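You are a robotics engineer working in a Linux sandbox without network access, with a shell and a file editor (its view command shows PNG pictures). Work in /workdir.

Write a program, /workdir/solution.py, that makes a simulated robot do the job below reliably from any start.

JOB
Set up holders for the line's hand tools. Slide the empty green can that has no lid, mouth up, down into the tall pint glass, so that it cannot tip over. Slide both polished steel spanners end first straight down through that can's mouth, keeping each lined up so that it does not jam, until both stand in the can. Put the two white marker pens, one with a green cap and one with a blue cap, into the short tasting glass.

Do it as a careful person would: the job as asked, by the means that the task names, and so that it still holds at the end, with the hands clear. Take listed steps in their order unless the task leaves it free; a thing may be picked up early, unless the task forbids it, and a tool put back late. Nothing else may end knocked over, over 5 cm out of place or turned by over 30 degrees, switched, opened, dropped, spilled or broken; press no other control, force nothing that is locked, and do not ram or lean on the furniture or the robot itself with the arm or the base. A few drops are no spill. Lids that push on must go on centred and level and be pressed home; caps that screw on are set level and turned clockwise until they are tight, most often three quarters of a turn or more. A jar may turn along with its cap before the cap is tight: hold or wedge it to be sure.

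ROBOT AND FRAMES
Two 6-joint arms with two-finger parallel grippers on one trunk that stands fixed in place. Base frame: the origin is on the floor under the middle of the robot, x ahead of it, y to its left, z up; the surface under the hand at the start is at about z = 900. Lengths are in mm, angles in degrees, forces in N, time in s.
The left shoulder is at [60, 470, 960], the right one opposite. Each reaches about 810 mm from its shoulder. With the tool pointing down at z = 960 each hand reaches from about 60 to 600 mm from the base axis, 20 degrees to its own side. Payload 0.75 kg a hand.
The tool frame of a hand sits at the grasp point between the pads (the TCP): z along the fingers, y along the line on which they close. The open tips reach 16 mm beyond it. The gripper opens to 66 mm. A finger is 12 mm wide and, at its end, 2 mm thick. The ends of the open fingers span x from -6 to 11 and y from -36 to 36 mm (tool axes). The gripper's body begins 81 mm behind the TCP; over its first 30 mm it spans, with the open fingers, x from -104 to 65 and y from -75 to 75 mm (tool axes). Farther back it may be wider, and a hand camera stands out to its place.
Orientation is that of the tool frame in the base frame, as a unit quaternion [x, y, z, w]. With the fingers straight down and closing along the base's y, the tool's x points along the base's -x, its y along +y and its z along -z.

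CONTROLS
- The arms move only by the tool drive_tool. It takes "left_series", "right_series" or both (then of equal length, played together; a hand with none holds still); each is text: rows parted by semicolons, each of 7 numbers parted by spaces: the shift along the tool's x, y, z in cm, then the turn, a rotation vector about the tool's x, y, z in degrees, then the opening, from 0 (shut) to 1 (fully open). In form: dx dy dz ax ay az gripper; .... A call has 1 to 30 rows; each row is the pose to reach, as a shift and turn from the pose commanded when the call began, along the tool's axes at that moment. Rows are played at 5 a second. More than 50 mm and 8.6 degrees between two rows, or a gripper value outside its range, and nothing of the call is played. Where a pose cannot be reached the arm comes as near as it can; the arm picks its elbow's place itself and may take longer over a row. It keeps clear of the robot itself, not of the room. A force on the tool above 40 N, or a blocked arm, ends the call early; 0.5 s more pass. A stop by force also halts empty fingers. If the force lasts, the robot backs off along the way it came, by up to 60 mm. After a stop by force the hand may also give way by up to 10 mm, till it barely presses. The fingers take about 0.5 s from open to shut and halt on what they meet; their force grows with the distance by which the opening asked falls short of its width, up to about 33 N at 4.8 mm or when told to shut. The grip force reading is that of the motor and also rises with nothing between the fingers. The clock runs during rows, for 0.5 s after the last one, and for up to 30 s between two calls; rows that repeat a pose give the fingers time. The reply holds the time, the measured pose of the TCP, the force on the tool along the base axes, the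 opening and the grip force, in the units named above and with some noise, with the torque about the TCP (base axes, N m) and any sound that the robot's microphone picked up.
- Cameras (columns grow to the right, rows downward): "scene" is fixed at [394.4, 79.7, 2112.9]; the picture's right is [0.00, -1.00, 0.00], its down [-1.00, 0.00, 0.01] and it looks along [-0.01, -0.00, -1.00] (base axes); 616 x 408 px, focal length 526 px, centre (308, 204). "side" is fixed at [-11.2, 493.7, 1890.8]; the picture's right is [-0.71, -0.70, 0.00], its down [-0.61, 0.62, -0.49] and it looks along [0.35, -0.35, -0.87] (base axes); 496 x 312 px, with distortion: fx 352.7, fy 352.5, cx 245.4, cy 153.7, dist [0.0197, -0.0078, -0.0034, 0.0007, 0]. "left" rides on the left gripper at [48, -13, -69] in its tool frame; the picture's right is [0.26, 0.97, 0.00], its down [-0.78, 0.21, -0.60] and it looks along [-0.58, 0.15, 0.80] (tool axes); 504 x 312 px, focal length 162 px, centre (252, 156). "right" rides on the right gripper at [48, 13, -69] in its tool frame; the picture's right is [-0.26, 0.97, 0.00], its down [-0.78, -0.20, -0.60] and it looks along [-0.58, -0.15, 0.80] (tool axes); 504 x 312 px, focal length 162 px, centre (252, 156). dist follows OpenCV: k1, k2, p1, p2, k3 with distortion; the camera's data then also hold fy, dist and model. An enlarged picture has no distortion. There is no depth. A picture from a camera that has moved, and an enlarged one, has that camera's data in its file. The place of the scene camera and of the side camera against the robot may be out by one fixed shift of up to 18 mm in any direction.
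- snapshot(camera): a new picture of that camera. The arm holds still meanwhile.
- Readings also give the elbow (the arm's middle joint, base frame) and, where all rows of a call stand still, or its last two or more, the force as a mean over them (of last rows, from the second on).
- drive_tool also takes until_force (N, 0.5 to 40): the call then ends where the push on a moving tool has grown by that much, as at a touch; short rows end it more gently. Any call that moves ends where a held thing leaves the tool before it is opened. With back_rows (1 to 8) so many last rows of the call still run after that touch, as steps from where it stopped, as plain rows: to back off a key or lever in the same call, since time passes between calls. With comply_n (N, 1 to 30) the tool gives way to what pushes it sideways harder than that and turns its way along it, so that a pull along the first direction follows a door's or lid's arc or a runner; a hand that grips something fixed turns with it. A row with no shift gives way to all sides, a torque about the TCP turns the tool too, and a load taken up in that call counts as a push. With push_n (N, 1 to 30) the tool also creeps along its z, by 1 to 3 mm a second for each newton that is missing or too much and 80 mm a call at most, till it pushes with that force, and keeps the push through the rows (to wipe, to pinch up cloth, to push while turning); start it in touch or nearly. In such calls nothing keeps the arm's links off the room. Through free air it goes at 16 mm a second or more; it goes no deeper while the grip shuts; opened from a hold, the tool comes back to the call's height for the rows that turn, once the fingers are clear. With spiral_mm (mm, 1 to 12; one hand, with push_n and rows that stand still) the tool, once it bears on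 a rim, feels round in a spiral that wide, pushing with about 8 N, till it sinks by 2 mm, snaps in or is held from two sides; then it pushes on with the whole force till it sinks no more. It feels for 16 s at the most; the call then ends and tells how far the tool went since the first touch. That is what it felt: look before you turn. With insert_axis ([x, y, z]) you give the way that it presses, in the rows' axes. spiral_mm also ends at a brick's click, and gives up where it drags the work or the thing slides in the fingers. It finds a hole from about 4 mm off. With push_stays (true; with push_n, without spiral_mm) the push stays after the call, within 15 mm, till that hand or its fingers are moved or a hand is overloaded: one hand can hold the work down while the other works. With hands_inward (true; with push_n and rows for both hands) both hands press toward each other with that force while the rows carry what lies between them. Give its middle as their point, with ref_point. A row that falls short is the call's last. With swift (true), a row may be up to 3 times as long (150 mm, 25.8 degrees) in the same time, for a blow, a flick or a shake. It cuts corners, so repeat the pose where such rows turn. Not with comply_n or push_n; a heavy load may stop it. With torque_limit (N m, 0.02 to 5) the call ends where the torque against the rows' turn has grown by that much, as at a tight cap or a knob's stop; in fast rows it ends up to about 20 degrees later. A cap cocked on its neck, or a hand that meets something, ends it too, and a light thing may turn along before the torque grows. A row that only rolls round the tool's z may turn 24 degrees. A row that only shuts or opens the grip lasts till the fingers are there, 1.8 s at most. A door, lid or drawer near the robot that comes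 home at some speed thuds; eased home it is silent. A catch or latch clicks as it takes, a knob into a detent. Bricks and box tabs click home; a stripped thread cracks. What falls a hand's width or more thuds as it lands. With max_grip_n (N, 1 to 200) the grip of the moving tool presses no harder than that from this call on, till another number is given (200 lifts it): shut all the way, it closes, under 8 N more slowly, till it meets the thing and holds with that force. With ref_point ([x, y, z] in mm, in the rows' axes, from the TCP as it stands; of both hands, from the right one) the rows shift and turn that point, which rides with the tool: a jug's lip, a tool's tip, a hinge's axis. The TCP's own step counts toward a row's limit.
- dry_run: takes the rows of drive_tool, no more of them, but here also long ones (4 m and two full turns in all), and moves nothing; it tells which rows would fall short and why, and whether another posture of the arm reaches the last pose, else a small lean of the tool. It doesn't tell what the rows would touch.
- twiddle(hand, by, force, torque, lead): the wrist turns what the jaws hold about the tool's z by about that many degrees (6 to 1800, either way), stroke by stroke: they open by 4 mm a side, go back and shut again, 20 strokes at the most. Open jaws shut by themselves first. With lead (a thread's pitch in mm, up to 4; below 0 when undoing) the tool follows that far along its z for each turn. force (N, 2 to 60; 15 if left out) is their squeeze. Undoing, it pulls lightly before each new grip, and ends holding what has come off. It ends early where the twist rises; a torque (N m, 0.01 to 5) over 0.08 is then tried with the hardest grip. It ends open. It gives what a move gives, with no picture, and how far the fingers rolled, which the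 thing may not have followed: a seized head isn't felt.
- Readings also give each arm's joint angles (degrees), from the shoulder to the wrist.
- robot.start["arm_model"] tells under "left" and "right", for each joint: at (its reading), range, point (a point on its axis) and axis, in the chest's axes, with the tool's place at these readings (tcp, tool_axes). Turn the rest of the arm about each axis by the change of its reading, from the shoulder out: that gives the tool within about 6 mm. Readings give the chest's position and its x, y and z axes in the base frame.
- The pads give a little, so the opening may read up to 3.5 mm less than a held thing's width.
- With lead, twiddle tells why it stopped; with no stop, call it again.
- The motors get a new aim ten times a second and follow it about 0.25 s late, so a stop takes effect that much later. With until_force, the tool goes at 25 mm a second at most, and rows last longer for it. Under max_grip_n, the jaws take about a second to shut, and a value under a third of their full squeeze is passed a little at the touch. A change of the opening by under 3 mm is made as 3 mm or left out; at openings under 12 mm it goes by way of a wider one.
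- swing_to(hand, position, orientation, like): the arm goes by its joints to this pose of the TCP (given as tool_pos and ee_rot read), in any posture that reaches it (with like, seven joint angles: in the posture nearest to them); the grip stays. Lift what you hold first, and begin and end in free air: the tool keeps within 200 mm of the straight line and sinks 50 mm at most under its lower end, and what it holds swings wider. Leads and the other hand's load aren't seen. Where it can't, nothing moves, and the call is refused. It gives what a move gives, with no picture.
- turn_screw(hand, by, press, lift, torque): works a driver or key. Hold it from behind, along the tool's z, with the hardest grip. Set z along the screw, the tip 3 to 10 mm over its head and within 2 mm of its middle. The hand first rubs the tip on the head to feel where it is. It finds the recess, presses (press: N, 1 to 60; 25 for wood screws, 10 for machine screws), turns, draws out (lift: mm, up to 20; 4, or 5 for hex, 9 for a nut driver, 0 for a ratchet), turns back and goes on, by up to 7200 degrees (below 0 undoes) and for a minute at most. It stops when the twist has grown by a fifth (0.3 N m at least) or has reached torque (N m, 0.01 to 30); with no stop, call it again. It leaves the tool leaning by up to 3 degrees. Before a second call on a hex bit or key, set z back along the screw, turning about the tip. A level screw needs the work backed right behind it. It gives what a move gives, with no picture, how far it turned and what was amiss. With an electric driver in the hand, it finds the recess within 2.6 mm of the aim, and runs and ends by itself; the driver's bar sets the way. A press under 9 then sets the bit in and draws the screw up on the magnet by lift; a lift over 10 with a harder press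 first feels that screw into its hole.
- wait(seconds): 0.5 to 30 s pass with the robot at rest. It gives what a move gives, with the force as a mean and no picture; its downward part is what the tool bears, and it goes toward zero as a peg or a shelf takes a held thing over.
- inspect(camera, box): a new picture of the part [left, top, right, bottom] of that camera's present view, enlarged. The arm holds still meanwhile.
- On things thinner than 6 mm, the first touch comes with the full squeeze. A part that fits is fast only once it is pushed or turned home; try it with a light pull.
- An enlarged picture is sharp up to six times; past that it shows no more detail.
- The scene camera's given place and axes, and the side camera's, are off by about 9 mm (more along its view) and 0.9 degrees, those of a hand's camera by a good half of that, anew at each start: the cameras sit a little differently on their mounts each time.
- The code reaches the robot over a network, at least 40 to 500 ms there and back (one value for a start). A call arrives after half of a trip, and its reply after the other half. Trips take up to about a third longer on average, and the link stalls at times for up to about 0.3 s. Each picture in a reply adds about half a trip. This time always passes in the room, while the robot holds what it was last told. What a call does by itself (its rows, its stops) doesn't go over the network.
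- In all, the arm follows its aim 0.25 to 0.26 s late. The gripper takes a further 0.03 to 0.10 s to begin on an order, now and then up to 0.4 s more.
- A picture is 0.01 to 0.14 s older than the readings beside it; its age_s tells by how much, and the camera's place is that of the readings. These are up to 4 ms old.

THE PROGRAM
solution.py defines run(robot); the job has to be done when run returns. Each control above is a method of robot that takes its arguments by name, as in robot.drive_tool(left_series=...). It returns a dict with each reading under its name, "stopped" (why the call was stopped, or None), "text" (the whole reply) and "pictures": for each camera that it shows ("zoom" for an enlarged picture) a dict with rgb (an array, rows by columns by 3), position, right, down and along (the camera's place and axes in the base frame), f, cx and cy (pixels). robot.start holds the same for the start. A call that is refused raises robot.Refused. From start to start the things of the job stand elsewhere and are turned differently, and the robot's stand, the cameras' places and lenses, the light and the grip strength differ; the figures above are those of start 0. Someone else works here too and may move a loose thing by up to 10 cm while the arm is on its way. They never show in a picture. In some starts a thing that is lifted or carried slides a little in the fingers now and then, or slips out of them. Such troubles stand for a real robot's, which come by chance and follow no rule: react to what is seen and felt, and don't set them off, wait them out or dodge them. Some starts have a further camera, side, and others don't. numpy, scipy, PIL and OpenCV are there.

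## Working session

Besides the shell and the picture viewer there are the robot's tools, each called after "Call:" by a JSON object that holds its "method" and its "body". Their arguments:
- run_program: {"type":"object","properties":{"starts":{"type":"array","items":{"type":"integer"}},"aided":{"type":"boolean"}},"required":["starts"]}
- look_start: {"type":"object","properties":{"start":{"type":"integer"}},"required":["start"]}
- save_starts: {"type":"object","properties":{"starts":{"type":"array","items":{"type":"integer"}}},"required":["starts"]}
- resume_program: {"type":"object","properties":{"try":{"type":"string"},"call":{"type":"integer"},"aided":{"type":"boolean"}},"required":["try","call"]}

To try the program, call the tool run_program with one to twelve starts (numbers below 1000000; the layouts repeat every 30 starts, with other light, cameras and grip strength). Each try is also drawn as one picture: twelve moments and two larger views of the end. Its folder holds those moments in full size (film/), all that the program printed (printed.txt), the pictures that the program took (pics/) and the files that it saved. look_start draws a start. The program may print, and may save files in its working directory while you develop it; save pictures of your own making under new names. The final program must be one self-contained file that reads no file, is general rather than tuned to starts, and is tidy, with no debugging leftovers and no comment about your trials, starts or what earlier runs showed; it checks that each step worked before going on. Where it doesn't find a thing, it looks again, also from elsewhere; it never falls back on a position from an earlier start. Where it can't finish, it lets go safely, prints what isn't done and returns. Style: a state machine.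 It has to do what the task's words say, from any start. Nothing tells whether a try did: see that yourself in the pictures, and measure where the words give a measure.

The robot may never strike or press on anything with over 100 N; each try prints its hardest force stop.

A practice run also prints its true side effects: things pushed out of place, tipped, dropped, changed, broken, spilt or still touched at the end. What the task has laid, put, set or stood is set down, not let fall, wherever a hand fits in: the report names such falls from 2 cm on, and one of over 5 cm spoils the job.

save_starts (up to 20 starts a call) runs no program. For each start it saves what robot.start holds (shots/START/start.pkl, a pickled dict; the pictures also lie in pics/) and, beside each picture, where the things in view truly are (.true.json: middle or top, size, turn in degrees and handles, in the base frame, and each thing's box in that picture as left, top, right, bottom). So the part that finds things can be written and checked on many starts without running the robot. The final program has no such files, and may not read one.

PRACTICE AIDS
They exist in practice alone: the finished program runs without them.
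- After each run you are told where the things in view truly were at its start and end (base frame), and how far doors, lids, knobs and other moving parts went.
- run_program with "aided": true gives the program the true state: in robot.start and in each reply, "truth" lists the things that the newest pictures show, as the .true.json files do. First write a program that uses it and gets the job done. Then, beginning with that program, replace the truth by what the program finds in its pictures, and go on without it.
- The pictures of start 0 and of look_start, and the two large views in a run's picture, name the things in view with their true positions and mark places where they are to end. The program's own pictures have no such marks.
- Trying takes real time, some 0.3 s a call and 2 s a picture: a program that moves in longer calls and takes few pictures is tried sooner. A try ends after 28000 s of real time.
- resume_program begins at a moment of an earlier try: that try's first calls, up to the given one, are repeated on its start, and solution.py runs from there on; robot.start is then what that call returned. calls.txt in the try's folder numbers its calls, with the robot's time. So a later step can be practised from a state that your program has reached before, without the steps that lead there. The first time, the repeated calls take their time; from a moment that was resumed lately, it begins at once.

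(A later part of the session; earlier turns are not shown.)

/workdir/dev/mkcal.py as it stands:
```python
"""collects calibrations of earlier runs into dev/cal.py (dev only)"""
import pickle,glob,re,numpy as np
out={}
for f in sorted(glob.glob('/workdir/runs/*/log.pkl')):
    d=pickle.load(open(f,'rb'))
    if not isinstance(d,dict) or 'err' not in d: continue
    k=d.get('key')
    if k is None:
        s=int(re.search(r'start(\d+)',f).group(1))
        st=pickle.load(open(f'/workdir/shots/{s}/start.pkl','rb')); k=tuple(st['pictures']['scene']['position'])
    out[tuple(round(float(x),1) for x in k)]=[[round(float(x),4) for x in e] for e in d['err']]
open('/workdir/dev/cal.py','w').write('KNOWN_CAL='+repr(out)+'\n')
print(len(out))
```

Call:
{"method": "run_program", "body": {"starts": [90,91,92,93,94,95,96,97,98,99,100,101], "aided": true}}

```text
start 90: the program ran to its end; ended at 770 s after 435 calls; force stops 0; side effects: none; picture: runs/035_start90/film.png
truly, at the start (base frame, mm): open can middle [479.0, 148.0, 977.0], turned 120.0 degrees; sample glass middle [623.0, 344.0, 975.0], turned -19.0 degrees; spanner middle [457.0, 340.0, 904.0], turned 178.0 degrees; rail spanner middle [274.0, 404.0, 904.0], turned -85.0 degrees; marker pen middle [322.0, -22.0, 909.0], turned 46.0 degrees; tasting glass middle [536.0, -100.0, 946.0], turned -37.0 degrees; marker pen middle [318.0, -191.0, 909.0], turned -79.0 degrees; can tab middle [535.0, -619.0, 1054.0], turned to -0.0 degrees (shut 0.0, open 85.0); pilsner can middle [524.0, -620.0, 978.0], turned -85.0 degrees; can tab middle [520.0, -730.0, 1054.0], turned to -0.0 degrees (shut 0.0, open 85.0); green start button middle [600.0, -443.0, 967.0], slid to -0.0 (shut 0.0, open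 5.0); red stop button middle [600.0, -517.0, 967.0], slid to -0.0 (shut 0.0, open 5.0); can tab middle [608.0, -652.0, 1099.0], turned to -0.0 degrees (shut 0.0, open 85.0); dark ale can middle [612.0, -661.0, 1023.0], turned 28.0 degrees; dark ale can middle [524.0, -740.0, 978.0], turned -50.0 degrees; emergency stop middle [665.0, -524.0, 985.0], slid to 0.0 (shut 0.0, open 7.0)
truly, at the end (base frame, mm): open can middle [623.0, 343.0, 1024.0], turned 172.0 degrees; sample glass middle [623.0, 344.0, 975.0], turned -19.0 degrees; spanner middle [625.0, 343.0, 1037.0], turned -11.0 degrees; rail spanner middle [632.0, 334.0, 1037.0], turned 163.0 degrees; marker pen middle [555.0, -114.0, 980.0], turned 138.0 degrees; tasting glass middle [536.0, -100.0, 946.0], turned -37.0 degrees; marker pen middle [527.0, -90.0, 980.0], turned -2.0 degrees; can tab middle [535.0, -619.0, 1054.0], turned to -0.0 degrees (shut 0.0, open 85.0); pilsner can middle [524.0, -620.0, 978.0], turned -85.0 degrees; can tab middle [520.0, -730.0, 1054.0], turned to -0.0 degrees (shut 0.0, open 85.0); green start button middle [600.0, -443.0, 967.0], slid to -0.0 (shut 0.0, open 5.0); red stop button middle [600.0, -517.0, 967.0], slid to -0.0 (shut 0.0, open 5.0); can tab middle [608.0, -652.0, 1099.0], turned to -0.0 degrees (shut 0.0, open 85.0); dark ale can middle [612.0, -661.0, 1023.0], turned 28.0 degrees; dark ale can middle [524.0, -740.0, 978.0], turned -50.0 degrees; emergency stop middle [665.0, -524.0, 985.0], slid to 0.0 (shut 0.0, open 7.0)
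truly, parts that move: can tab turns from 0 (shut) to 85 (open) degrees: -0 at the start, -0 to -0 on the way, -0 at the end; can tab turns from 0 (shut) to 85 (open) degrees: -0 at the start, -0 to -0 on the way, -0 at the end; green start button slides from 0 (shut) to 5 (open) mm: -0 at the start, -0 to -0 on the way, -0 at the end; red stop button slides from 0 (shut) to 5 (open) mm: -0 at the start, -0 to -0 on the way, -0 at the end; can tab turns from 0 (shut) to 85 (open) degrees: -0 at the start, -0 to -0 on the way, -0 at the end; emergency stop slides from 0 (shut) to 7 (open) mm: 0 at the start, 0 to 0 on the way, 0 at the end; speed dial turns from -60 (shut) to 60 (open) degrees: 0 at the start, 0 to 0 on the way, 0 at the end; can tab turns from 0 (shut) to 85 (open) degrees: -0 at the start, -0 to -0 on the way, -0 at the end
done
clock 766 real 818

start 91: the program ran to its end; ended at 942 s after 488 calls; force stops 0; side effects: none; picture: runs/035_start91/film.png
truly, at the start (base frame, mm): open can middle [379.0, 41.0, 977.0], turned 103.0 degrees; sample glass middle [568.0, 277.0, 975.0], turned -150.0 degrees; spanner middle [431.0, 221.0, 904.0], turned -59.0 degrees; rail spanner middle [314.0, 332.0, 904.0], turned -90.0 degrees; marker pen middle [484.0, -275.0, 909.0], turned 103.0 degrees; tasting glass middle [606.0, -60.0, 946.0], turned 50.0 degrees; marker pen middle [366.0, -91.0, 909.0], turned -78.0 degrees; can tab middle [535.0, -619.0, 1054.0], turned to -0.0 degrees (shut 0.0, open 85.0); pilsner can middle [524.0, -620.0, 978.0], turned -85.0 degrees; can tab middle [520.0, -730.0, 1054.0], turned to -0.0 degrees (shut 0.0, open 85.0); green start button middle [600.0, -443.0, 967.0], slid to -0.0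 (shut 0.0, open 5.0); red stop button middle [600.0, -517.0, 967.0], slid to -0.0 (shut 0.0, open 5.0); can tab middle [608.0, -652.0, 1099.0], turned to -0.0 degrees (shut 0.0, open 85.0); dark ale can middle [612.0, -661.0, 1023.0], turned 28.0 degrees; dark ale can middle [524.0, -740.0, 978.0], turned -50.0 degrees; emergency stop middle [665.0, -524.0, 985.0], slid to 0.0 (shut 0.0, open 7.0)
truly, at the end (base frame, mm): open can middle [565.0, 277.0, 1024.0], turned 137.0 degrees; sample glass middle [568.0, 277.0, 975.0], turned -150.0 degrees; spanner middle [573.0, 276.0, 1037.0], turned 146.0 degrees; rail spanner middle [547.0, 277.0, 1036.0], turned -28.0 degrees; marker pen middle [623.0, -75.0, 980.0], turned 135.0 degrees; tasting glass middle [606.0, -60.0, 946.0], turned 50.0 degrees; marker pen middle [594.0, -53.0, 980.0], turned 35.0 degrees; can tab middle [535.0, -619.0, 1054.0], turned to -0.0 degrees (shut 0.0, open 85.0); pilsner can middle [524.0, -620.0, 978.0], turned -85.0 degrees; can tab middle [520.0, -730.0, 1054.0], turned to -0.0 degrees (shut 0.0, open 85.0); green start button middle [600.0, -443.0, 967.0], slid to -0.0 (shut 0.0, open 5.0); red stop button middle [600.0, -517.0, 967.0], slid to -0.0 (shut 0.0, open 5.0); can tab middle [608.0, -652.0, 1099.0], turned to -0.0 degrees (shut 0.0, open 85.0); dark ale can middle [612.0, -661.0, 1023.0], turned 28.0 degrees; dark ale can middle [524.0, -740.0, 978.0], turned -50.0 degrees; emergency stop middle [665.0, -524.0, 985.0], slid to 0.0 (shut 0.0, open 7.0)
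truly, parts that move: can tab turns from 0 (shut) to 85 (open) degrees: -0 at the start, -0 to -0 on the way, -0 at the end; can tab turns from 0 (shut) to 85 (open) degrees: -0 at the start, -0 to -0 on the way, -0 at the end; green start button slides from 0 (shut) to 5 (open) mm: -0 at the start, -0 to -0 on the way, -0 at the end; red stop button slides from 0 (shut) to 5 (open) mm: -0 at the start, -0 to -0 on the way, -0 at the end; can tab turns from 0 (shut) to 85 (open) degrees: -0 at the start, -0 to -0 on the way, -0 at the end; emergency stop slides from 0 (shut) to 7 (open) mm: 0 at the start, 0 to 0 on the way, 0 at the end; speed dial turns from -60 (shut) to 60 (open) degrees: 0 at the start, 0 to 0 on the way, 0 at the end; can tab turns from 0 (shut) to 85 (open) degrees: -0 at the start, -0 to -0 on the way, -0 at the end
grasp: the left arm was stopped: stopped in row 5 (left hand): the held thing left the tool; the commanded pose is now the measured one
grasp: the right arm was stopped: stopped in row 6 (right hand): the held thing left the tool; the commanded pose is now the measured one
done
clock 936 real 977

start 92: the program ran to its end; ended at 714 s after 457 calls; force stops 0; side effects: none; picture: runs/035_start92/film.png
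truly, at the start (base frame, mm): open can middle [452.0, 96.0, 977.0], turned 178.0 degrees; sample glass middle [519.0, 225.0, 975.0], turned 3.0 degrees; spanner middle [496.0, 324.0, 904.0], turned 164.0 degrees; rail spanner middle [300.0, 269.0, 904.0], turned -63.0 degrees; marker pen middle [443.0, -80.0, 909.0], turned -171.0 degrees; tasting glass middle [621.0, 7.0, 946.0], turned -117.0 degrees; marker pen middle [319.0, 27.0, 909.0], turned 157.0 degrees; can tab middle [535.0, -569.0, 1054.0], turned to -0.0 degrees (shut 0.0, open 85.0); pilsner can middle [524.0, -570.0, 978.0], turned -85.0 degrees; can tab middle [520.0, -680.0, 1054.0], turned to -0.0 degrees (shut 0.0, open 85.0); can tab middle [608.0, -602.0, 1099.0], turned to -0.0 degrees (shut 0.0, open 85.0); red stop button middle [600.0, -467.0, 967.0], slid to -0.0 (shut 0.0, open 5.0); dark ale can middle [524.0, -690.0, 978.0], turned -50.0 degrees; green start button middle [600.0, -393.0, 967.0], slid to -0.0 (shut 0.0, open 5.0); dark ale can middle [612.0, -611.0, 1023.0], turned 28.0 degrees; can tab middle [601.0, -678.0, 1099.0], turned to -0.0 degrees (shut 0.0, open 85.0)
truly, at the end (base frame, mm): open can middle [518.0, 225.0, 1024.0], turned -171.0 degrees; sample glass middle [519.0, 225.0, 975.0], turned 3.0 degrees; spanner middle [514.0, 223.0, 1036.0], turned -52.0 degrees; rail spanner middle [525.0, 216.0, 1037.0], turned 138.0 degrees; marker pen middle [612.0, -10.0, 980.0], turned 21.0 degrees; tasting glass middle [621.0, 7.0, 946.0], turned -117.0 degrees; marker pen middle [631.0, 28.0, 979.0], turned 63.0 degrees; can tab middle [535.0, -569.0, 1054.0], turned to -0.0 degrees (shut 0.0, open 85.0); pilsner can middle [524.0, -570.0, 978.0], turned -85.0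 degrees; can tab middle [520.0, -680.0, 1054.0], turned to -0.0 degrees (shut 0.0, open 85.0); can tab middle [608.0, -602.0, 1099.0], turned to -0.0 degrees (shut 0.0, open 85.0); red stop button middle [600.0, -467.0, 967.0], slid to -0.0 (shut 0.0, open 5.0); dark ale can middle [524.0, -690.0, 978.0], turned -50.0 degrees; green start button middle [600.0, -393.0, 967.0], slid to -0.0 (shut 0.0, open 5.0); dark ale can middle [612.0, -611.0, 1023.0], turned 28.0 degrees; dark ale can middle [612.0, -678.0, 1023.0], turned -3.0 degrees
truly, parts that move: can tab turns from 0 (shut) to 85 (open) degrees: -0 at the start, -0 to -0 on the way, -0 at the end; can tab turns from 0 (shut) to 85 (open) degrees: -0 at the start, -0 to -0 on the way, -0 at the end; can tab turns from 0 (shut) to 85 (open) degrees: -0 at the start, -0 to -0 on the way, -0 at the end; red stop button slides from 0 (shut) to 5 (open) mm: -0 at the start, -0 to -0 on the way, -0 at the end; green start button slides from 0 (shut) to 5 (open) mm: -0 at the start, -0 to -0 on the way, -0 at the end; can tab turns from 0 (shut) to 85 (open) degrees: -0 at the start, -0 to -0 on the way, -0 at the end; speed dial turns from -60 (shut) to 60 (open) degrees: 0 at the start, 0 to 0 on the way, 0 at the end; emergency stop slides from 0 (shut) to 7 (open) mm: 0 at the start, 0 to 0 on the way, 0 at the end
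carry: the left arm was stopped: stopped in row 5 (left hand): the held thing left the tool; the commanded pose is now the measured one
done
clock 712 real 790

start 93: the program ran to its end; ended at 746 s after 449 calls; force stops 0; side effects: none; picture: runs/035_start93/film.png
truly, at the start (base frame, mm): open can middle [469.0, 39.0, 977.0], turned -84.0 degrees; sample glass middle [634.0, 240.0, 975.0], turned 101.0 degrees; spanner middle [487.0, 190.0, 904.0], turned -150.0 degrees; rail spanner middle [308.0, 245.0, 904.0], turned 73.0 degrees; marker pen middle [359.0, -304.0, 909.0], turned 56.0 degrees; tasting glass middle [632.0, -98.0, 946.0], turned -24.0 degrees; marker pen middle [312.0, -154.0, 909.0], turned 144.0 degrees; can tab middle [535.0, -619.0, 1054.0], turned to -0.0 degrees (shut 0.0, open 85.0); pilsner can middle [524.0, -620.0, 978.0], turned -85.0 degrees; green start button middle [600.0, -443.0, 967.0], slid to -0.0 (shut 0.0, open 5.0); red stop button middle [600.0, -517.0, 967.0], slid to -0.0 (shut 0.0, open 5.0); dark ale can middle [612.0, -661.0, 1023.0], turned 28.0 degrees; dark ale can middle [524.0, -740.0, 978.0], turned -50.0 degrees; emergency stop middle [665.0, -524.0, 985.0], slid to 0.0 (shut 0.0, open 7.0); speed dial middle [663.0, -446.0, 971.0], turned to 0.0 degrees (shut -60.0, open 60.0); batch card middle [600.0, -310.0, 901.0], turned 0.0 degrees
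truly, at the end (base frame, mm): open can middle [632.0, 238.0, 1024.0], turned -31.0 degrees; sample glass middle [634.0, 240.0, 975.0], turned 101.0 degrees; spanner middle [614.0, 237.0, 1037.0], turned -113.0 degrees; rail spanner middle [640.0, 233.0, 1037.0], turned 169.0 degrees; marker pen middle [647.0, -117.0, 980.0], turned 131.0 degrees; tasting glass middle [632.0, -98.0, 946.0], turned -24.0 degrees; marker pen middle [625.0, -90.0, 979.0], turned 16.0 degrees; can tab middle [535.0, -619.0, 1054.0], turned to -0.0 degrees (shut 0.0, open 85.0); pilsner can middle [524.0, -620.0, 978.0], turned -85.0 degrees; green start button middle [600.0, -443.0, 967.0], slid to -0.0 (shut 0.0, open 5.0); red stop button middle [600.0, -517.0, 967.0], slid to -0.0 (shut 0.0, open 5.0); dark ale can middle [612.0, -661.0, 1023.0], turned 28.0 degrees; dark ale can middle [524.0, -740.0, 978.0], turned -50.0 degrees; emergency stop middle [665.0, -524.0, 985.0], slid to 0.0 (shut 0.0, open 7.0); speed dial middle [663.0, -446.0, 971.0], turned to 0.0 degrees (shut -60.0, open 60.0); dark ale can middle [612.0, -728.0, 1023.0], turned -3.0 degrees
truly, parts that move: can tab turns from 0 (shut) to 85 (open) degrees: -0 at the start, -0 to -0 on the way, -0 at the end; green start button slides from 0 (shut) to 5 (open) mm: -0 at the start, -0 to -0 on the way, -0 at the end; red stop button slides from 0 (shut) to 5 (open) mm: -0 at the start, -0 to -0 on the way, -0 at the end; emergency stop slides from 0 (shut) to 7 (open) mm: 0 at the start, 0 to 0 on the way, 0 at the end; speed dial turns from -60 (shut) to 60 (open) degrees: 0 at the start, 0 to 0 on the way, 0 at the end
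done
clock 744 real 807

start 94: the program ran to its end; ended at 886 s after 435 calls; force stops 0; side effects: none; picture: runs/035_start94/film.png
truly, at the start (base frame, mm): open can middle [521.0, 97.0, 977.0], turned -166.0 degrees; sample glass middle [672.0, 116.0, 975.0], turned 153.0 degrees; spanner middle [504.0, 340.0, 904.0], turned -40.0 degrees; rail spanner middle [344.0, 194.0, 904.0], turned 109.0 degrees; marker pen middle [525.0, -234.0, 909.0], turned -19.0 degrees; tasting glass middle [599.0, -72.0, 946.0], turned 124.0 degrees; marker pen middle [411.0, 16.0, 909.0], turned 85.0 degrees; can tab middle [585.0, -669.0, 1054.0], turned to -0.0 degrees (shut 0.0, open 85.0); pilsner can middle [574.0, -670.0, 978.0], turned -85.0 degrees; green start button middle [650.0, -493.0, 967.0], slid to -0.0 (shut 0.0, open 5.0); red stop button middle [650.0, -567.0, 967.0], slid to -0.0 (shut 0.0, open 5.0); batch card middle [650.0, -360.0, 901.0], turned 0.0 degrees
truly, at the end (base frame, mm): open can middle [672.0, 114.0, 1024.0], turned -130.0 degrees; sample glass middle [672.0, 116.0, 975.0], turned 153.0 degrees; spanner middle [668.0, 111.0, 1035.0], turned 120.0 degrees; rail spanner middle [682.0, 110.0, 1037.0], turned 161.0 degrees; marker pen middle [617.0, -86.0, 979.0], turned 140.0 degrees; tasting glass middle [599.0, -72.0, 946.0], turned 125.0 degrees; marker pen middle [588.0, -63.0, 980.0], turned -24.0 degrees; can tab middle [585.0, -669.0, 1054.0], turned to -0.0 degrees (shut 0.0, open 85.0); pilsner can middle [574.0, -670.0, 978.0], turned -85.0 degrees; green start button middle [650.0, -493.0, 967.0], slid to -0.0 (shut 0.0, open 5.0); red stop button middle [650.0, -567.0, 967.0], slid to -0.0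 (shut 0.0, open 5.0)
truly, parts that move: can tab turns from 0 (shut) to 85 (open) degrees: -0 at the start, -0 to -0 on the way, -0 at the end; green start button slides from 0 (shut) to 5 (open) mm: -0 at the start, -0 to -0 on the way, -0 at the end; red stop button slides from 0 (shut) to 5 (open) mm: -0 at the start, -0 to -0 on the way, -0 at the end; speed dial turns from -60 (shut) to 60 (open) degrees: 0 at the start, 0 to 0 on the way, 0 at the end; emergency stop slides from 0 (shut) to 7 (open) mm: 0 at the start, 0 to 0 on the way, 0 at the end
done
clock 879 real 936

start 95: the program ran to its end; ended at 853 s after 428 calls; force stops 0; side effects: none; picture: runs/035_start95/film.png
truly, at the start (base frame, mm): open can middle [323.0, -41.0, 977.0], turned -16.0 degrees; sample glass middle [544.0, 159.0, 975.0], turned -9.0 degrees; spanner middle [380.0, 213.0, 904.0], turned -89.0 degrees; rail spanner middle [316.0, 228.0, 904.0], turned -97.0 degrees; marker pen middle [426.0, -283.0, 909.0], turned -48.0 degrees; tasting glass middle [509.0, -124.0, 946.0], turned 133.0 degrees; marker pen middle [319.0, -269.0, 909.0], turned -111.0 degrees; pilsner can middle [524.0, -670.0, 978.0], turned -85.0 degrees; green start button middle [600.0, -493.0, 967.0], slid to -0.0 (shut 0.0, open 5.0); red stop button middle [600.0, -567.0, 967.0], slid to -0.0 (shut 0.0, open 5.0); can tab middle [520.0, -780.0, 1054.0], turned to -0.0 degrees (shut 0.0, open 85.0); speed dial middle [663.0, -496.0, 971.0], turned to 0.0 degrees (shut -60.0, open 60.0); batch card middle [600.0, -360.0, 901.0], turned 0.0 degrees; emergency stop middle [665.0, -574.0, 985.0], slid to 0.0 (shut 0.0, open 7.0); dark ale can middle [612.0, -711.0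, 1023.0], turned 28.0 degrees; dark ale can middle [524.0, -790.0, 978.0], turned -50.0 degrees
truly, at the end (base frame, mm): open can middle [546.0, 160.0, 1024.0], turned 17.0 degrees; sample glass middle [544.0, 159.0, 975.0], turned -9.0 degrees; spanner middle [544.0, 156.0, 1037.0], turned 159.0 degrees; rail spanner middle [555.0, 149.0, 1037.0], turned 167.0 degrees; marker pen middle [501.0, -116.0, 980.0], turned 122.0 degrees; tasting glass middle [509.0, -124.0, 946.0], turned 133.0 degrees; marker pen middle [527.0, -139.0, 980.0], turned 138.0 degrees; pilsner can middle [524.0, -670.0, 978.0], turned -85.0 degrees; green start button middle [600.0, -493.0, 967.0], slid to -0.0 (shut 0.0, open 5.0); red stop button middle [600.0, -567.0, 967.0], slid to -0.0 (shut 0.0, open 5.0); can tab middle [520.0, -780.0, 1054.0], turned to -0.0 degrees (shut 0.0, open 85.0); speed dial middle [663.0, -496.0, 971.0], turned to 0.0 degrees (shut -60.0, open 60.0); batch card middle [600.0, -360.0, 901.0], turned 0.0 degrees; emergency stop middle [665.0, -574.0, 985.0], slid to 0.0 (shut 0.0, open 7.0); dark ale can middle [612.0, -711.0, 1023.0], turned 28.0 degrees; dark ale can middle [524.0, -790.0, 978.0], turned -50.0 degrees
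truly, parts that move: green start button slides from 0 (shut) to 5 (open) mm: -0 at the start, -0 to -0 on the way, -0 at the end; red stop button slides from 0 (shut) to 5 (open) mm: -0 at the start, -0 to -0 on the way, -0 at the end; can tab turns from 0 (shut) to 85 (open) degrees: -0 at the start, -0 to -0 on the way, -0 at the end; speed dial turns from -60 (shut) to 60 (open) degrees: 0 at the start, 0 to 0 on the way, 0 at the end; emergency stop slides from 0 (shut) to 7 (open) mm: 0 at the start, 0 to 0 on the way, 0 at the end; can tab turns from 0 (shut) to 85 (open) degrees: -0 at the start, -0 to -0 on the way, -0 at the end; can tab turns from 0 (shut) to 85 (open) degrees: -0 at the start, -0 to -0 on the way, -0 at the end
done
clock 846 real 859

start 96: the program ran to its end; ended at 686 s after 455 calls; force stops 0; side effects: none; picture: runs/035_start96/film.png
truly, at the start (base frame, mm): open can middle [379.0, -17.0, 977.0], turned 164.0 degrees; sample glass middle [585.0, 281.0, 975.0], turned 145.0 degrees; spanner middle [416.0, 324.0, 904.0], turned 85.0 degrees; rail spanner middle [327.0, 146.0, 904.0], turned -89.0 degrees; marker pen middle [422.0, -225.0, 909.0], turned -108.0 degrees; tasting glass middle [501.0, -90.0, 946.0], turned -172.0 degrees; marker pen middle [305.0, -197.0, 909.0], turned -108.0 degrees; can tab middle [535.0, -619.0, 1054.0], turned to -0.0 degrees (shut 0.0, open 85.0); pilsner can middle [524.0, -620.0, 978.0], turned -85.0 degrees; green start button middle [600.0, -443.0, 967.0], slid to -0.0 (shut 0.0, open 5.0); red stop button middle [600.0, -517.0, 967.0], slid to -0.0 (shut 0.0, open 5.0); can tab middle [608.0, -652.0, 1099.0], turned to -0.0 degrees (shut 0.0, open 85.0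); dark ale can middle [612.0, -661.0, 1023.0], turned 28.0 degrees; emergency stop middle [665.0, -524.0, 985.0], slid to 0.0 (shut 0.0, open 7.0); speed dial middle [663.0, -446.0, 971.0], turned to 0.0 degrees (shut -60.0, open 60.0); batch card middle [600.0, -310.0, 901.0], turned 0.0 degrees
truly, at the end (base frame, mm): open can middle [585.0, 282.0, 1024.0], turned -134.0 degrees; sample glass middle [585.0, 281.0, 975.0], turned 145.0 degrees; spanner middle [569.0, 285.0, 1037.0], turned 65.0 degrees; rail spanner middle [593.0, 275.0, 1037.0], turned 148.0 degrees; marker pen middle [493.0, -86.0, 980.0], turned 22.0 degrees; tasting glass middle [501.0, -90.0, 946.0], turned -171.0 degrees; marker pen middle [519.0, -104.0, 980.0], turned 140.0 degrees; can tab middle [535.0, -619.0, 1054.0], turned to -0.0 degrees (shut 0.0, open 85.0); pilsner can middle [524.0, -620.0, 978.0], turned -85.0 degrees; green start button middle [600.0, -443.0, 967.0], slid to -0.0 (shut 0.0, open 5.0); red stop button middle [600.0, -517.0, 967.0], slid to -0.0 (shut 0.0, open 5.0); dark ale can middle [612.0, -661.0, 1023.0], turned 28.0 degrees; emergency stop middle [665.0, -524.0, 985.0], slid to 0.0 (shut 0.0, open 7.0); speed dial middle [663.0, -446.0, 971.0], turned to 0.0 degrees (shut -60.0, open 60.0); batch card middle [600.0, -310.0, 901.0], turned 0.0 degrees; dark ale can middle [612.0, -728.0, 1023.0], turned -3.0 degrees
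truly, parts that move: can tab turns from 0 (shut) to 85 (open) degrees: -0 at the start, -0 to -0 on the way, -0 at the end; green start button slides from 0 (shut) to 5 (open) mm: -0 at the start, -0 to -0 on the way, -0 at the end; red stop button slides from 0 (shut) to 5 (open) mm: -0 at the start, -0 to -0 on the way, -0 at the end; can tab turns from 0 (shut) to 85 (open) degrees: -0 at the start, -0 to -0 on the way, -0 at the end; emergency stop slides from 0 (shut) to 7 (open) mm: 0 at the start, 0 to 0 on the way, 0 at the end; speed dial turns from -60 (shut) to 60 (open) degrees: 0 at the start, 0 to 0 on the way, 0 at the end; can tab turns from 0 (shut) to 85 (open) degrees: -0 at the start, -0 to -0 on the way, -0 at the end
approach: the spanner is no longer where it was
done
clock 685 real 782

start 97: the program ran to its end; ended at 674 s after 450 calls; force stops 0; side effects: none; picture: runs/035_start97/film.png
truly, at the start (base frame, mm): open can middle [478.0, 25.0, 977.0], turned -169.0 degrees; sample glass middle [635.0, 180.0, 975.0], turned 117.0 degrees; spanner middle [444.0, 201.0, 904.0], turned -95.0 degrees; rail spanner middle [320.0, 309.0, 904.0], turned 138.0 degrees; marker pen middle [462.0, -245.0, 909.0], turned 175.0 degrees; tasting glass middle [601.0, -177.0, 946.0], turned -46.0 degrees; marker pen middle [373.0, 1.0, 909.0], turned -88.0 degrees; can tab middle [535.0, -619.0, 1054.0], turned to -0.0 degrees (shut 0.0, open 85.0); pilsner can middle [524.0, -620.0, 978.0], turned -85.0 degrees; green start button middle [600.0, -443.0, 967.0], slid to -0.0 (shut 0.0, open 5.0); red stop button middle [600.0, -517.0, 967.0], slid to -0.0 (shut 0.0, open 5.0); dark ale can middle [612.0, -661.0, 1023.0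], turned 28.0 degrees; dark ale can middle [524.0, -740.0, 978.0], turned -50.0 degrees; emergency stop middle [665.0, -524.0, 985.0], slid to 0.0 (shut 0.0, open 7.0); speed dial middle [663.0, -446.0, 971.0], turned to 0.0 degrees (shut -60.0, open 60.0); batch card middle [600.0, -310.0, 901.0], turned 0.0 degrees
truly, at the end (base frame, mm): open can middle [634.0, 180.0, 1024.0], turned -123.0 degrees; sample glass middle [635.0, 180.0, 975.0], turned 117.0 degrees; spanner middle [641.0, 172.0, 1037.0], turned 123.0 degrees; rail spanner middle [625.0, 173.0, 1036.0], turned 122.0 degrees; marker pen middle [619.0, -196.0, 979.0], turned -45.0 degrees; tasting glass middle [601.0, -177.0, 946.0], turned -45.0 degrees; marker pen middle [590.0, -173.0, 980.0], turned 64.0 degrees; can tab middle [535.0, -619.0, 1054.0], turned to -0.0 degrees (shut 0.0, open 85.0); pilsner can middle [524.0, -620.0, 978.0], turned -85.0 degrees; green start button middle [600.0, -443.0, 967.0], slid to -0.0 (shut 0.0, open 5.0); red stop button middle [600.0, -517.0, 967.0], slid to -0.0 (shut 0.0, open 5.0); can tab middle [608.0, -652.0, 1099.0], turned to -0.0 degrees (shut 0.0, open 85.0); dark ale can middle [612.0, -661.0, 1023.0], turned 28.0 degrees; dark ale can middle [524.0, -740.0, 978.0], turned -50.0 degrees; emergency stop middle [665.0, -524.0, 985.0], slid to 0.0 (shut 0.0, open 7.0); speed dial middle [663.0, -446.0, 971.0], turned to 0.0 degrees (shut -60.0, open 60.0)
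truly, parts that move: can tab turns from 0 (shut) to 85 (open) degrees: -0 at the start, -0 to -0 on the way, -0 at the end; green start button slides from 0 (shut) to 5 (open) mm: -0 at the start, -0 to -0 on the way, -0 at the end; red stop button slides from 0 (shut) to 5 (open) mm: -0 at the start, -0 to -0 on the way, -0 at the end; emergency stop slides from 0 (shut) to 7 (open) mm: 0 at the start, 0 to 0 on the way, 0 at the end; speed dial turns from -60 (shut) to 60 (open) degrees: 0 at the start, 0 to 0 on the way, 0 at the end; can tab turns from 0 (shut) to 85 (open) degrees: -0 at the start, -0 to -0 on the way, -0 at the end; can tab turns from 0 (shut) to 85 (open) degrees: -0 at the start, -0 to -0 on the way, -0 at the end
approach: the spanner is no longer where it was
done
clock 673 real 764

start 98: the program ran to its end; ended at 669 s after 442 calls; force stops 0; side effects: none; picture: runs/035_start98/film.png
truly, at the start (base frame, mm): open can middle [574.0, -15.0, 977.0], turned -97.0 degrees; sample glass middle [680.0, 195.0, 975.0], turned -117.0 degrees; spanner middle [546.0, 85.0, 904.0], turned 17.0 degrees; rail spanner middle [447.0, 212.0, 904.0], turned 143.0 degrees; marker pen middle [582.0, -209.0, 909.0], turned -83.0 degrees; tasting glass middle [732.0, -170.0, 946.0], turned -81.0 degrees; marker pen middle [485.0, -235.0, 909.0], turned 140.0 degrees; pilsner can middle [624.0, -720.0, 978.0], turned -85.0 degrees; green start button middle [700.0, -543.0, 967.0], slid to -0.0 (shut 0.0, open 5.0)
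truly, at the end (base frame, mm): open can middle [679.0, 196.0, 1024.0], turned -102.0 degrees; sample glass middle [680.0, 195.0, 975.0], turned -117.0 degrees; spanner middle [672.0, 190.0, 1036.0], turned 135.0 degrees; rail spanner middle [688.0, 192.0, 1037.0], turned 152.0 degrees; marker pen middle [725.0, -159.0, 980.0], turned 18.0 degrees; tasting glass middle [732.0, -170.0, 946.0], turned -81.0 degrees; marker pen middle [737.0, -192.0, 979.0], turned 99.0 degrees; pilsner can middle [624.0, -720.0, 978.0], turned -85.0 degrees
truly, parts that move: green start button slides from 0 (shut) to 5 (open) mm: -0 at the start, -0 to -0 on the way, -0 at the end; speed dial turns from -60 (shut) to 60 (open) degrees: 0 at the start, 0 to 0 on the way, 0 at the end; red stop button slides from 0 (shut) to 5 (open) mm: -0 at the start, -0 to -0 on the way, -0 at the end; emergency stop slides from 0 (shut) to 7 (open) mm: 0 at the start, 0 to 0 on the way, 0 at the end
done
clock 668 real 749

start 99: the program ran to its end; ended at 834 s after 657 calls; force stops 0; side effects: none; picture: runs/035_start99/film.png
truly, at the start (base frame, mm): open can middle [430.0, 47.0, 977.0], turned -137.0 degrees; sample glass middle [636.0, 173.0, 975.0], turned -58.0 degrees; spanner middle [471.0, 277.0, 904.0], turned 73.0 degrees; rail spanner middle [324.0, 162.0, 904.0], turned 16.0 degrees; marker pen middle [492.0, -206.0, 909.0], turned -122.0 degrees; tasting glass middle [612.0, -175.0, 946.0], turned -28.0 degrees; marker pen middle [360.0, -115.0, 909.0], turned 136.0 degrees; can tab middle [535.0, -619.0, 1054.0], turned to -0.0 degrees (shut 0.0, open 85.0); pilsner can middle [524.0, -620.0, 978.0], turned -85.0 degrees; green start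 button middle [600.0, -443.0, 967.0], slid to -0.0 (shut 0.0, open 5.0); can tab middle [520.0, -730.0, 1054.0], turned to -0.0 degrees (shut 0.0, open 85.0); red stop button middle [600.0, -517.0, 967.0], slid to -0.0 (shut 0.0, open 5.0); can tab middle [608.0, -652.0, 1099.0], turned to -0.0 degrees (shut 0.0, open 85.0); dark ale can middle [612.0, -661.0, 1023.0], turned 28.0 degrees; dark ale can middle [524.0, -740.0, 978.0], turned -50.0 degrees; can tab middle [601.0, -728.0, 1099.0], turned to -0.0 degrees (shut 0.0, open 85.0)
truly, at the end (base frame, mm): open can middle [633.0, 173.0, 1024.0], turned -94.0 degrees; sample glass middle [636.0, 174.0, 975.0], turned -58.0 degrees; spanner middle [636.0, 162.0, 1037.0], turned 130.0 degrees; rail spanner middle [620.0, 168.0, 1036.0], turned 93.0 degrees; marker pen middle [604.0, -165.0, 980.0], turned 115.0 degrees; tasting glass middle [612.0, -175.0, 946.0], turned -28.0 degrees; marker pen middle [627.0, -193.0, 979.0], turned 126.0 degrees; can tab middle [535.0, -619.0, 1054.0], turned to -0.0 degrees (shut 0.0, open 85.0); pilsner can middle [524.0, -620.0, 978.0], turned -85.0 degrees; can tab middle [520.0, -730.0, 1054.0], turned to -0.0 degrees (shut 0.0, open 85.0); green start button middle [600.0, -443.0, 967.0], slid to -0.0 (shut 0.0, open 5.0); red stop button middle [600.0, -517.0, 967.0], slid to -0.0 (shut 0.0, open 5.0); can tab middle [608.0, -652.0, 1099.0], turned to -0.0 degrees (shut 0.0, open 85.0); dark ale can middle [612.0, -661.0, 1023.0], turned 28.0 degrees; dark ale can middle [524.0, -740.0, 978.0], turned -50.0 degrees; can tab middle [601.0, -728.0, 1099.0], turned to -0.0 degrees (shut 0.0, open 85.0)
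truly, parts that move: can tab turns from 0 (shut) to 85 (open) degrees: -0 at the start, -0 to -0 on the way, -0 at the end; green start button slides from 0 (shut) to 5 (open) mm: -0 at the start, -0 to -0 on the way, -0 at the end; can tab turns from 0 (shut) to 85 (open) degrees: -0 at the start, -0 to -0 on the way, -0 at the end; red stop button slides from 0 (shut) to 5 (open) mm: -0 at the start, -0 to -0 on the way, -0 at the end; can tab turns from 0 (shut) to 85 (open) degrees: -0 at the start, -0 to -0 on the way, -0 at the end; can tab turns from 0 (shut) to 85 (open) degrees: -0 at the start, -0 to -0 on the way, -0 at the end; speed dial turns from -60 (shut) to 60 (open) degrees: 0 at the start, 0 to 0 on the way, 0 at the end; can tab turns from 0 (shut) to 85 (open) degrees: -0 at the start, -0 to -0 on the way, -0 at the end
approach: the pen is no longer where it was
pen: it is not seen in its holder
not done: 1 pen(s) not in the tasting glass
clock 834 real 976

start 100: the program ran to its end; ended at 754 s after 505 calls; force stops 0; side effects: none; picture: runs/035_start100/film.png
truly, at the start (base frame, mm): open can middle [394.0, -8.0, 977.0], turned 99.0 degrees; sample glass middle [540.0, 147.0, 975.0], turned -153.0 degrees; spanner middle [396.0, 200.0, 904.0], turned 94.0 degrees; rail spanner middle [330.0, 150.0, 904.0], turned -90.0 degrees; marker pen middle [360.0, -277.0, 909.0], turned -172.0 degrees; tasting glass middle [563.0, -69.0, 946.0], turned 28.0 degrees; marker pen middle [404.0, -134.0, 909.0], turned 170.0 degrees; can tab middle [585.0, -669.0, 1054.0], turned to -0.0 degrees (shut 0.0, open 85.0); pilsner can middle [574.0, -670.0, 978.0], turned -85.0 degrees; green start button middle [650.0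, -493.0, 967.0], slid to -0.0 (shut 0.0, open 5.0); red stop button middle [650.0, -567.0, 967.0], slid to -0.0 (shut 0.0, open 5.0); batch card middle [650.0, -360.0, 901.0], turned 0.0 degrees
truly, at the end (base frame, mm): open can middle [540.0, 151.0, 1024.0], turned 126.0 degrees; sample glass middle [541.0, 148.0, 975.0], turned -153.0 degrees; spanner middle [526.0, 163.0, 1037.0], turned -57.0 degrees; rail spanner middle [547.0, 146.0, 1037.0], turned 161.0 degrees; marker pen middle [552.0, -58.0, 980.0], turned 51.0 degrees; tasting glass middle [563.0, -69.0, 946.0], turned 28.0 degrees; marker pen middle [583.0, -85.0, 979.0], turned 141.0 degrees; can tab middle [585.0, -669.0, 1054.0], turned to -0.0 degrees (shut 0.0, open 85.0); pilsner can middle [574.0, -670.0, 978.0], turned -85.0 degrees; green start button middle [650.0, -493.0, 967.0], slid to -0.0 (shut 0.0, open 5.0); red stop button middle [650.0, -567.0, 967.0], slid to -0.0 (shut 0.0, open 5.0); batch card middle [650.0, -360.0, 901.0], turned 0.0 degrees
truly, parts that move: can tab turns from 0 (shut) to 85 (open) degrees: -0 at the start, -0 to -0 on the way, -0 at the end; green start button slides from 0 (shut) to 5 (open) mm: -0 at the start, -0 to -0 on the way, -0 at the end; red stop button slides from 0 (shut) to 5 (open) mm: -0 at the start, -0 to -0 on the way, -0 at the end; speed dial turns from -60 (shut) to 60 (open) degrees: 0 at the start, 0 to 0 on the way, 0 at the end; emergency stop slides from 0 (shut) to 7 (open) mm: 0 at the start, 0 to 0 on the way, 0 at the end
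approach: the spanner is no longer where it was
grasp: the right arm was stopped: stopped in row 8 (right hand): the held thing left the tool; the commanded pose is now the measured one
grasp: the right arm was stopped: stopped in row 9 (right hand): the held thing left the tool; the commanded pose is now the measured one
done
clock 752 real 825

start 101: the program ran to its end; ended at 904 s after 487 calls; force stops 0; side effects: none; picture: runs/035_start101/film.png
truly, at the start (base frame, mm): open can middle [422.0, -10.0, 977.0], turned 38.0 degrees; sample glass middle [542.0, 105.0, 975.0], turned 169.0 degrees; spanner middle [441.0, 342.0, 904.0], turned -100.0 degrees; rail spanner middle [341.0, 324.0, 904.0], turned 122.0 degrees; marker pen middle [382.0, -230.0, 909.0], turned 49.0 degrees; tasting glass middle [566.0, -57.0, 946.0], turned -149.0 degrees; marker pen middle [372.0, -122.0, 909.0], turned -4.0 degrees; can tab middle [535.0, -619.0, 1054.0], turned to -0.0 degrees (shut 0.0, open 85.0); pilsner can middle [524.0, -620.0, 978.0], turned -85.0 degrees; green start button middle [600.0, -443.0, 967.0], slid to -0.0 (shut 0.0, open 5.0); red stop button middle [600.0, -517.0, 967.0], slid to -0.0 (shut 0.0, open 5.0); dark ale can middle [612.0, -661.0, 1023.0], turned 28.0 degrees; dark ale can middle [524.0, -740.0, 978.0], turned -50.0 degrees; emergency stop middle [665.0, -524.0, 985.0], slid to 0.0 (shut 0.0, open 7.0); speed dial middle [663.0, -446.0, 971.0], turned to 0.0 degrees (shut -60.0, open 60.0); dark ale can middle [612.0, -728.0, 1023.0], turned -3.0 degrees
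truly, at the end (base frame, mm): open can middle [543.0, 107.0, 1024.0], turned 81.0 degrees; sample glass middle [543.0, 106.0, 975.0], turned 169.0 degrees; spanner middle [551.0, 100.0, 1037.0], turned 133.0 degrees; rail spanner middle [542.0, 107.0, 1037.0], turned 141.0 degrees; marker pen middle [557.0, -49.0, 980.0], turned 56.0 degrees; tasting glass middle [566.0, -57.0, 946.0], turned -148.0 degrees; marker pen middle [583.0, -72.0, 979.0], turned 138.0 degrees; can tab middle [535.0, -619.0, 1054.0], turned to -0.0 degrees (shut 0.0, open 85.0); pilsner can middle [524.0, -620.0, 978.0], turned -85.0 degrees; green start button middle [600.0, -443.0, 967.0], slid to -0.0 (shut 0.0, open 5.0); red stop button middle [600.0, -517.0, 967.0], slid to -0.0 (shut 0.0, open 5.0); dark ale can middle [612.0, -661.0, 1023.0], turned 28.0 degrees; dark ale can middle [524.0, -740.0, 978.0], turned -50.0 degrees; emergency stop middle [665.0, -524.0, 985.0], slid to 0.0 (shut 0.0, open 7.0); speed dial middle [663.0, -446.0, 971.0], turned to 0.0 degrees (shut -60.0, open 60.0); dark ale can middle [612.0, -728.0, 1023.0], turned -3.0 degrees
truly, parts that move: can tab turns from 0 (shut) to 85 (open) degrees: -0 at the start, -0 to -0 on the way, -0 at the end; green start button slides from 0 (shut) to 5 (open) mm: -0 at the start, -0 to -0 on the way, -0 at the end; red stop button slides from 0 (shut) to 5 (open) mm: -0 at the start, -0 to -0 on the way, -0 at the end; emergency stop slides from 0 (shut) to 7 (open) mm: 0 at the start, 0 to 0 on the way, 0 at the end; speed dial turns from -60 (shut) to 60 (open) degrees: 0 at the start, 0 to 0 on the way, 0 at the end; can tab turns from 0 (shut) to 85 (open) degrees: -0 at the start, -0 to -0 on the way, -0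 at the end; can tab turns from 0 (shut) to 85 (open) degrees: -0 at the start, -0 to -0 on the way, -0 at the end
approach: the spanner is no longer where it was
done
clock 898 real 961
```

```bash
cd /workdir && python3 dev/mkcal.py; python3 dev/rep.py '035_*' | cut -c1-175; grep -n pens_in runs/035_start99/log.txt | cut -c1-250
```

```text
62
035_start100 gauge [ 1.8 -1.7  0. ] aligns 14 picks 8 | ['done', 'clock 752 real 825']
     124 201.6 sight [13, 14] can m[0.37, 0.35] d[-1.1 7.5 -1.2] a0 true-est [ 3.6 -5.3 1.2] tilt 3
     218 338.6 sight [36] NONE spanner
     219 338.6 sight [37] NONE spanner
     219 338.6 PRINT approach: the spanner is no longer where it was
     325 495.1 STOP drive_tool stopped in row 8 (right hand): the held thing left the tool; the commanded pose is now the measured one
     325 495.1 PRINT grasp: the right arm was stopped: stopped in row 8 (right hand): the held thing left the tool; the commanded pose is now the measured one
     352 533.0 STOP drive_tool stopped in row 9 (right hand): the held thing left the tool; the commanded pose is now the measured one
     352 533.0 PRINT grasp: the right arm was stopped: stopped in row 9 (right hand): the held thing left the tool; the commanded pose is now the measured one
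035_start101 gauge [-1.9 -1.5 -0.5] aligns 18 picks 6 | ['done', 'clock 898 real 961']
     237 448.1 sight [43] NONE spanner
     238 448.1 sight [44] NONE spanner
     238 448.1 PRINT approach: the spanner is no longer where it was
     279 521.7 sight_held [50, 51, 52, 53] spa m[0.63, 0.38, 0.22, 0.48] d[ 11.8 -11. 2.8] a12 true-est [-3. -1.3 -1.8] tilt 103
     288 536.9 sight_held [54, 55, 56, 57] spa m[0.61, 0.35, 0.24, 0.47] d[ 11.7 -10.7 3.6] a12 true-est [-1.8 -1.6 -3.1] tilt 103
     300 556.7 sight_held [58, 59, 60, 61] spa m[0.51, 0.3, 0.2, 0.45] d[ 11.6 -10.5 -4.5] a12 true-est [-2.2 -2. 1.2] tilt 91
     308 568.7 sight_held [62, 63, 64, 65] spa m[0.56, 0.35, 0.19, 0.36] d[ 11.5 -11.2 -3.8] a11 true-est [-2.1 -0.5 -0.1] tilt 90
     315 577.9 sight_held [66, 67, 68, 69] spa m[0.6, 0.36, 0.16, 0.35] d[ 12.1 -10.9 -0.4] a12 true-est [-2.8 -0.7 -2.8] tilt 91
     321 585.4 sight_held [70, 71, 72, 73] spa m[0.58, 0.37, 0.13, 0.47] d[ 12.4 -10.6 -4. ] a12 true-est [-3.4 -1.6 0.2] tilt 91
035_start90 gauge [-2.3  1.5  0. ] aligns 14 picks 5 | ['done', 'clock 766 real 818']
     281 498.4 INSERT lags [-2, -2, -1, -7, -5, 1, 1, 2, 1, 0, 0, -1, -1, -1, -1, -3, -3] op 28.6 miss [-0.6 0.9 -2.6]
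035_start91 gauge [ 9.  -1.3 -0.5] aligns 16 picks 7 | ['done', 'clock 936 real 977']
     242 469.3 STOP drive_tool stopped in row 5 (left hand): the held thing left the tool; the commanded pose is now the measured one
     242 469.3 PRINT grasp: the left arm was stopped: stopped in row 5 (left hand): the held thing left the tool; the commanded pose is now the measured one
     406 788.0 STOP drive_tool stopped in row 6 (right hand): the held thing left the tool; the commanded pose is now the measured one
     406 788.0 PRINT grasp: the right arm was stopped: stopped in row 6 (right hand): the held thing left the tool; the commanded pose is now the measured one
035_start92 gauge [-1.8 -1.4  0.2] aligns 15 picks 6 | ['done', 'clock 712 real 790']
     233 362.0 STOP drive_tool stopped in row 5 (left hand): the held thing left the tool; the commanded pose is now the measured one
     233 362.0 PRINT carry: the left arm was stopped: stopped in row 5 (left hand): the held thing left the tool; the commanded pose is now the measured one
035_start93 gauge [-7.9  2.9  0. ] aligns 16 picks 5 | ['done', 'clock 744 real 807']
     196 334.4 INSERT lags [-2, -2, -7, -2, 6, 2, -3, 1, -1, 0, 0, 0, 0, -1, -1, -1, -1] op 18.2 miss [ 0.4 0.5 -1.4]
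     243 416.9 sight_held [43, 44, 45, 46] spa m[0.73, 0.57, 0.18, 0.72] d[18. -2.9 1.8] a13 true-est [-8.3 2.7 1.3] tilt 105
035_start94 gauge [5.3 1.6 0. ] aligns 14 picks 5 | ['done', 'clock 879 real 936']
     201 414.0 INSERT lags [-3, -5, -4, -6, -4, -7, -7, -9, -7, -9, -7, -7, -7, -7, -5, -7, -8, 2] op 18.0 miss [ 0.3 -0.3 2.3]
     284 583.1 INSERT lags [0, -3, -3, -4, -7, -7, -8, -7, -7, -8, -6, -6, -7, -7, -6, -9, -7, -1] op 18.0 miss [ 0.7 -0.8 -0.9]
035_start95 gauge [-4.8  1.7  0. ] aligns 13 picks 5 | ['done', 'clock 846 real 859']
     277 553.5 INSERT lags [-1, -1, -1, -1, -3, -1, 1, 0, -3, -6, -5, -6, -8, -6, -5, -4, -3] op 18.0 miss [ 1.1 0.3 -2.6]
035_start96 gauge [ 2.3  3.6 -0.5] aligns 14 picks 6 | ['done', 'clock 685 real 782']
     151 233.7 sight [21] NONE spanner
     152 233.7 sight [22] NONE spanner
     152 233.7 PRINT approach: the spanner is no longer where it was
035_start97 gauge [ 0.2 -5.7  0. ] aligns 15 picks 6 | ['done', 'clock 673 real 764']
     155 232.7 sight [25] NONE spanner
     156 232.7 sight [26] NONE spanner
     156 232.7 PRINT approach: the spanner is no longer where it was
035_start98 gauge [-0.7  4.1  0. ] aligns 15 picks 5 | ['done', 'clock 668 real 749']
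035_start99 gauge [ 8.4 -9.3  0.6] aligns 15 picks 6 | ['not done: 1 pen(s) not in the tasting glass', 'clock 834 real 976']
     124 195.9 INSERT lags [-2, -5, -4, -7, -4, -5, -4, -5, -4, -5, -6, -4] op 58.2 miss [ 0.9 -1.7 -4.2]
     293 447.6 sight [58] pen m[0.63] d[-0.2 0.1 0. ] a0 true-est [ 4. -4.2 0. ] tilt 0
     319 492.8 sight_held [62, 63, 64, 65] pen m[0.62, 0.54, 0.16, 0.51] d[-0.4 -0.2 -1.4] a1 true-est [ 1.7 -9.3 0.4] tilt 91
     333 505.4 sight_held [70, 71, 72, 73] pen m[0.73, 0.62, 0.28, 0.43] d[ 0.3 -0.4 -0.4] a1 true-est [ 1.7 -9.5 -1. ] tilt 90
     364 556.0 sight [77] pen m[0.46] d[0.9 1.1 0. ] a0 true-est [-0.5 -9.5 0. ] tilt 0
     371 564.9 sight [78] NONE pen
     372 564.9 sight [79] NONE pen
     372 564.9 PRINT approach: the pen is no longer where it was
     397 597.6 sight [82] pen m[0.63] d[0.5 0.2 0. ] a0 true-est [ 2. -7. 1.] tilt 90
     406 615.7 sight [83, 84] tas m[0.46, 0.73] d[-0. -0.3 -1.3] a0 true-est [ 2.1 -9.8 3.4] tilt 0
     413 628.6 sight_held [85, 86, 87, 88] pen m[0.54, 0.5, 0.44, 0.35] d[ 1.6 1.1 -0.8] a1 true-est [ -1. -10.8 -0.4] tilt 90
     413 628.6 sight [86, 87] tas m[0.43, 0.74] d[0. 0. 0.] a0 true-est [ 2.1 -9.8 3.4] tilt 0
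     422 637.4 sight_held [89, 90, 91, 92] pen m[0.59, 0.49, 0.43, 0.33] d[ 1.6 1.2 -1.5] a0 true-est [ -0.9 -11. 0. ] tilt 90
     422 637.4 sight [90, 91] tas m[0.43, 0.74] d[0. 0. 0.] a0 true-est [ 2.1 -9.8 3.4] tilt 0
     430 646.9 sight_held [93, 94, 95, 96] pen m[0.54, 0.5, 0.29, 0.36] d[ 1.5 1.5 -2.1] a0 true-est [ -0.1 -10.5 0. ] tilt 90
     430 646.9 sight [94, 95] tas m[0.44, 0.73] d[0. 0. 0.] a0 true-est [ 2.1 -9.8 3.4] tilt 0
     447 678.1 sight [97, 98] tas m[0.46, 0.72] d[0. 0. 0.] a0 true-est [ 2.1 -9.8 3.4] tilt 0
     447 678.1 PRINT pen: it is not seen in its holder
     528 742.9 SEARCH 
     657 833.7 SEARCH 
     657 833.7 PRINT not done: 1 pen(s) not in the tasting glass
113: 350  535.6    pens_in [74, 75] pen m[0.58, 0.66] top[ 27.5 -32.8  51.1] true-est [ 0.8 -8.2  3.3] tilt 91
150: 447  678.1    pens_in [97, 98] pen m[0.24, 0.46] top[ 27.4 -31.8  54.2] true-est [ 0.3 -8.7  1.6] tilt 91
```

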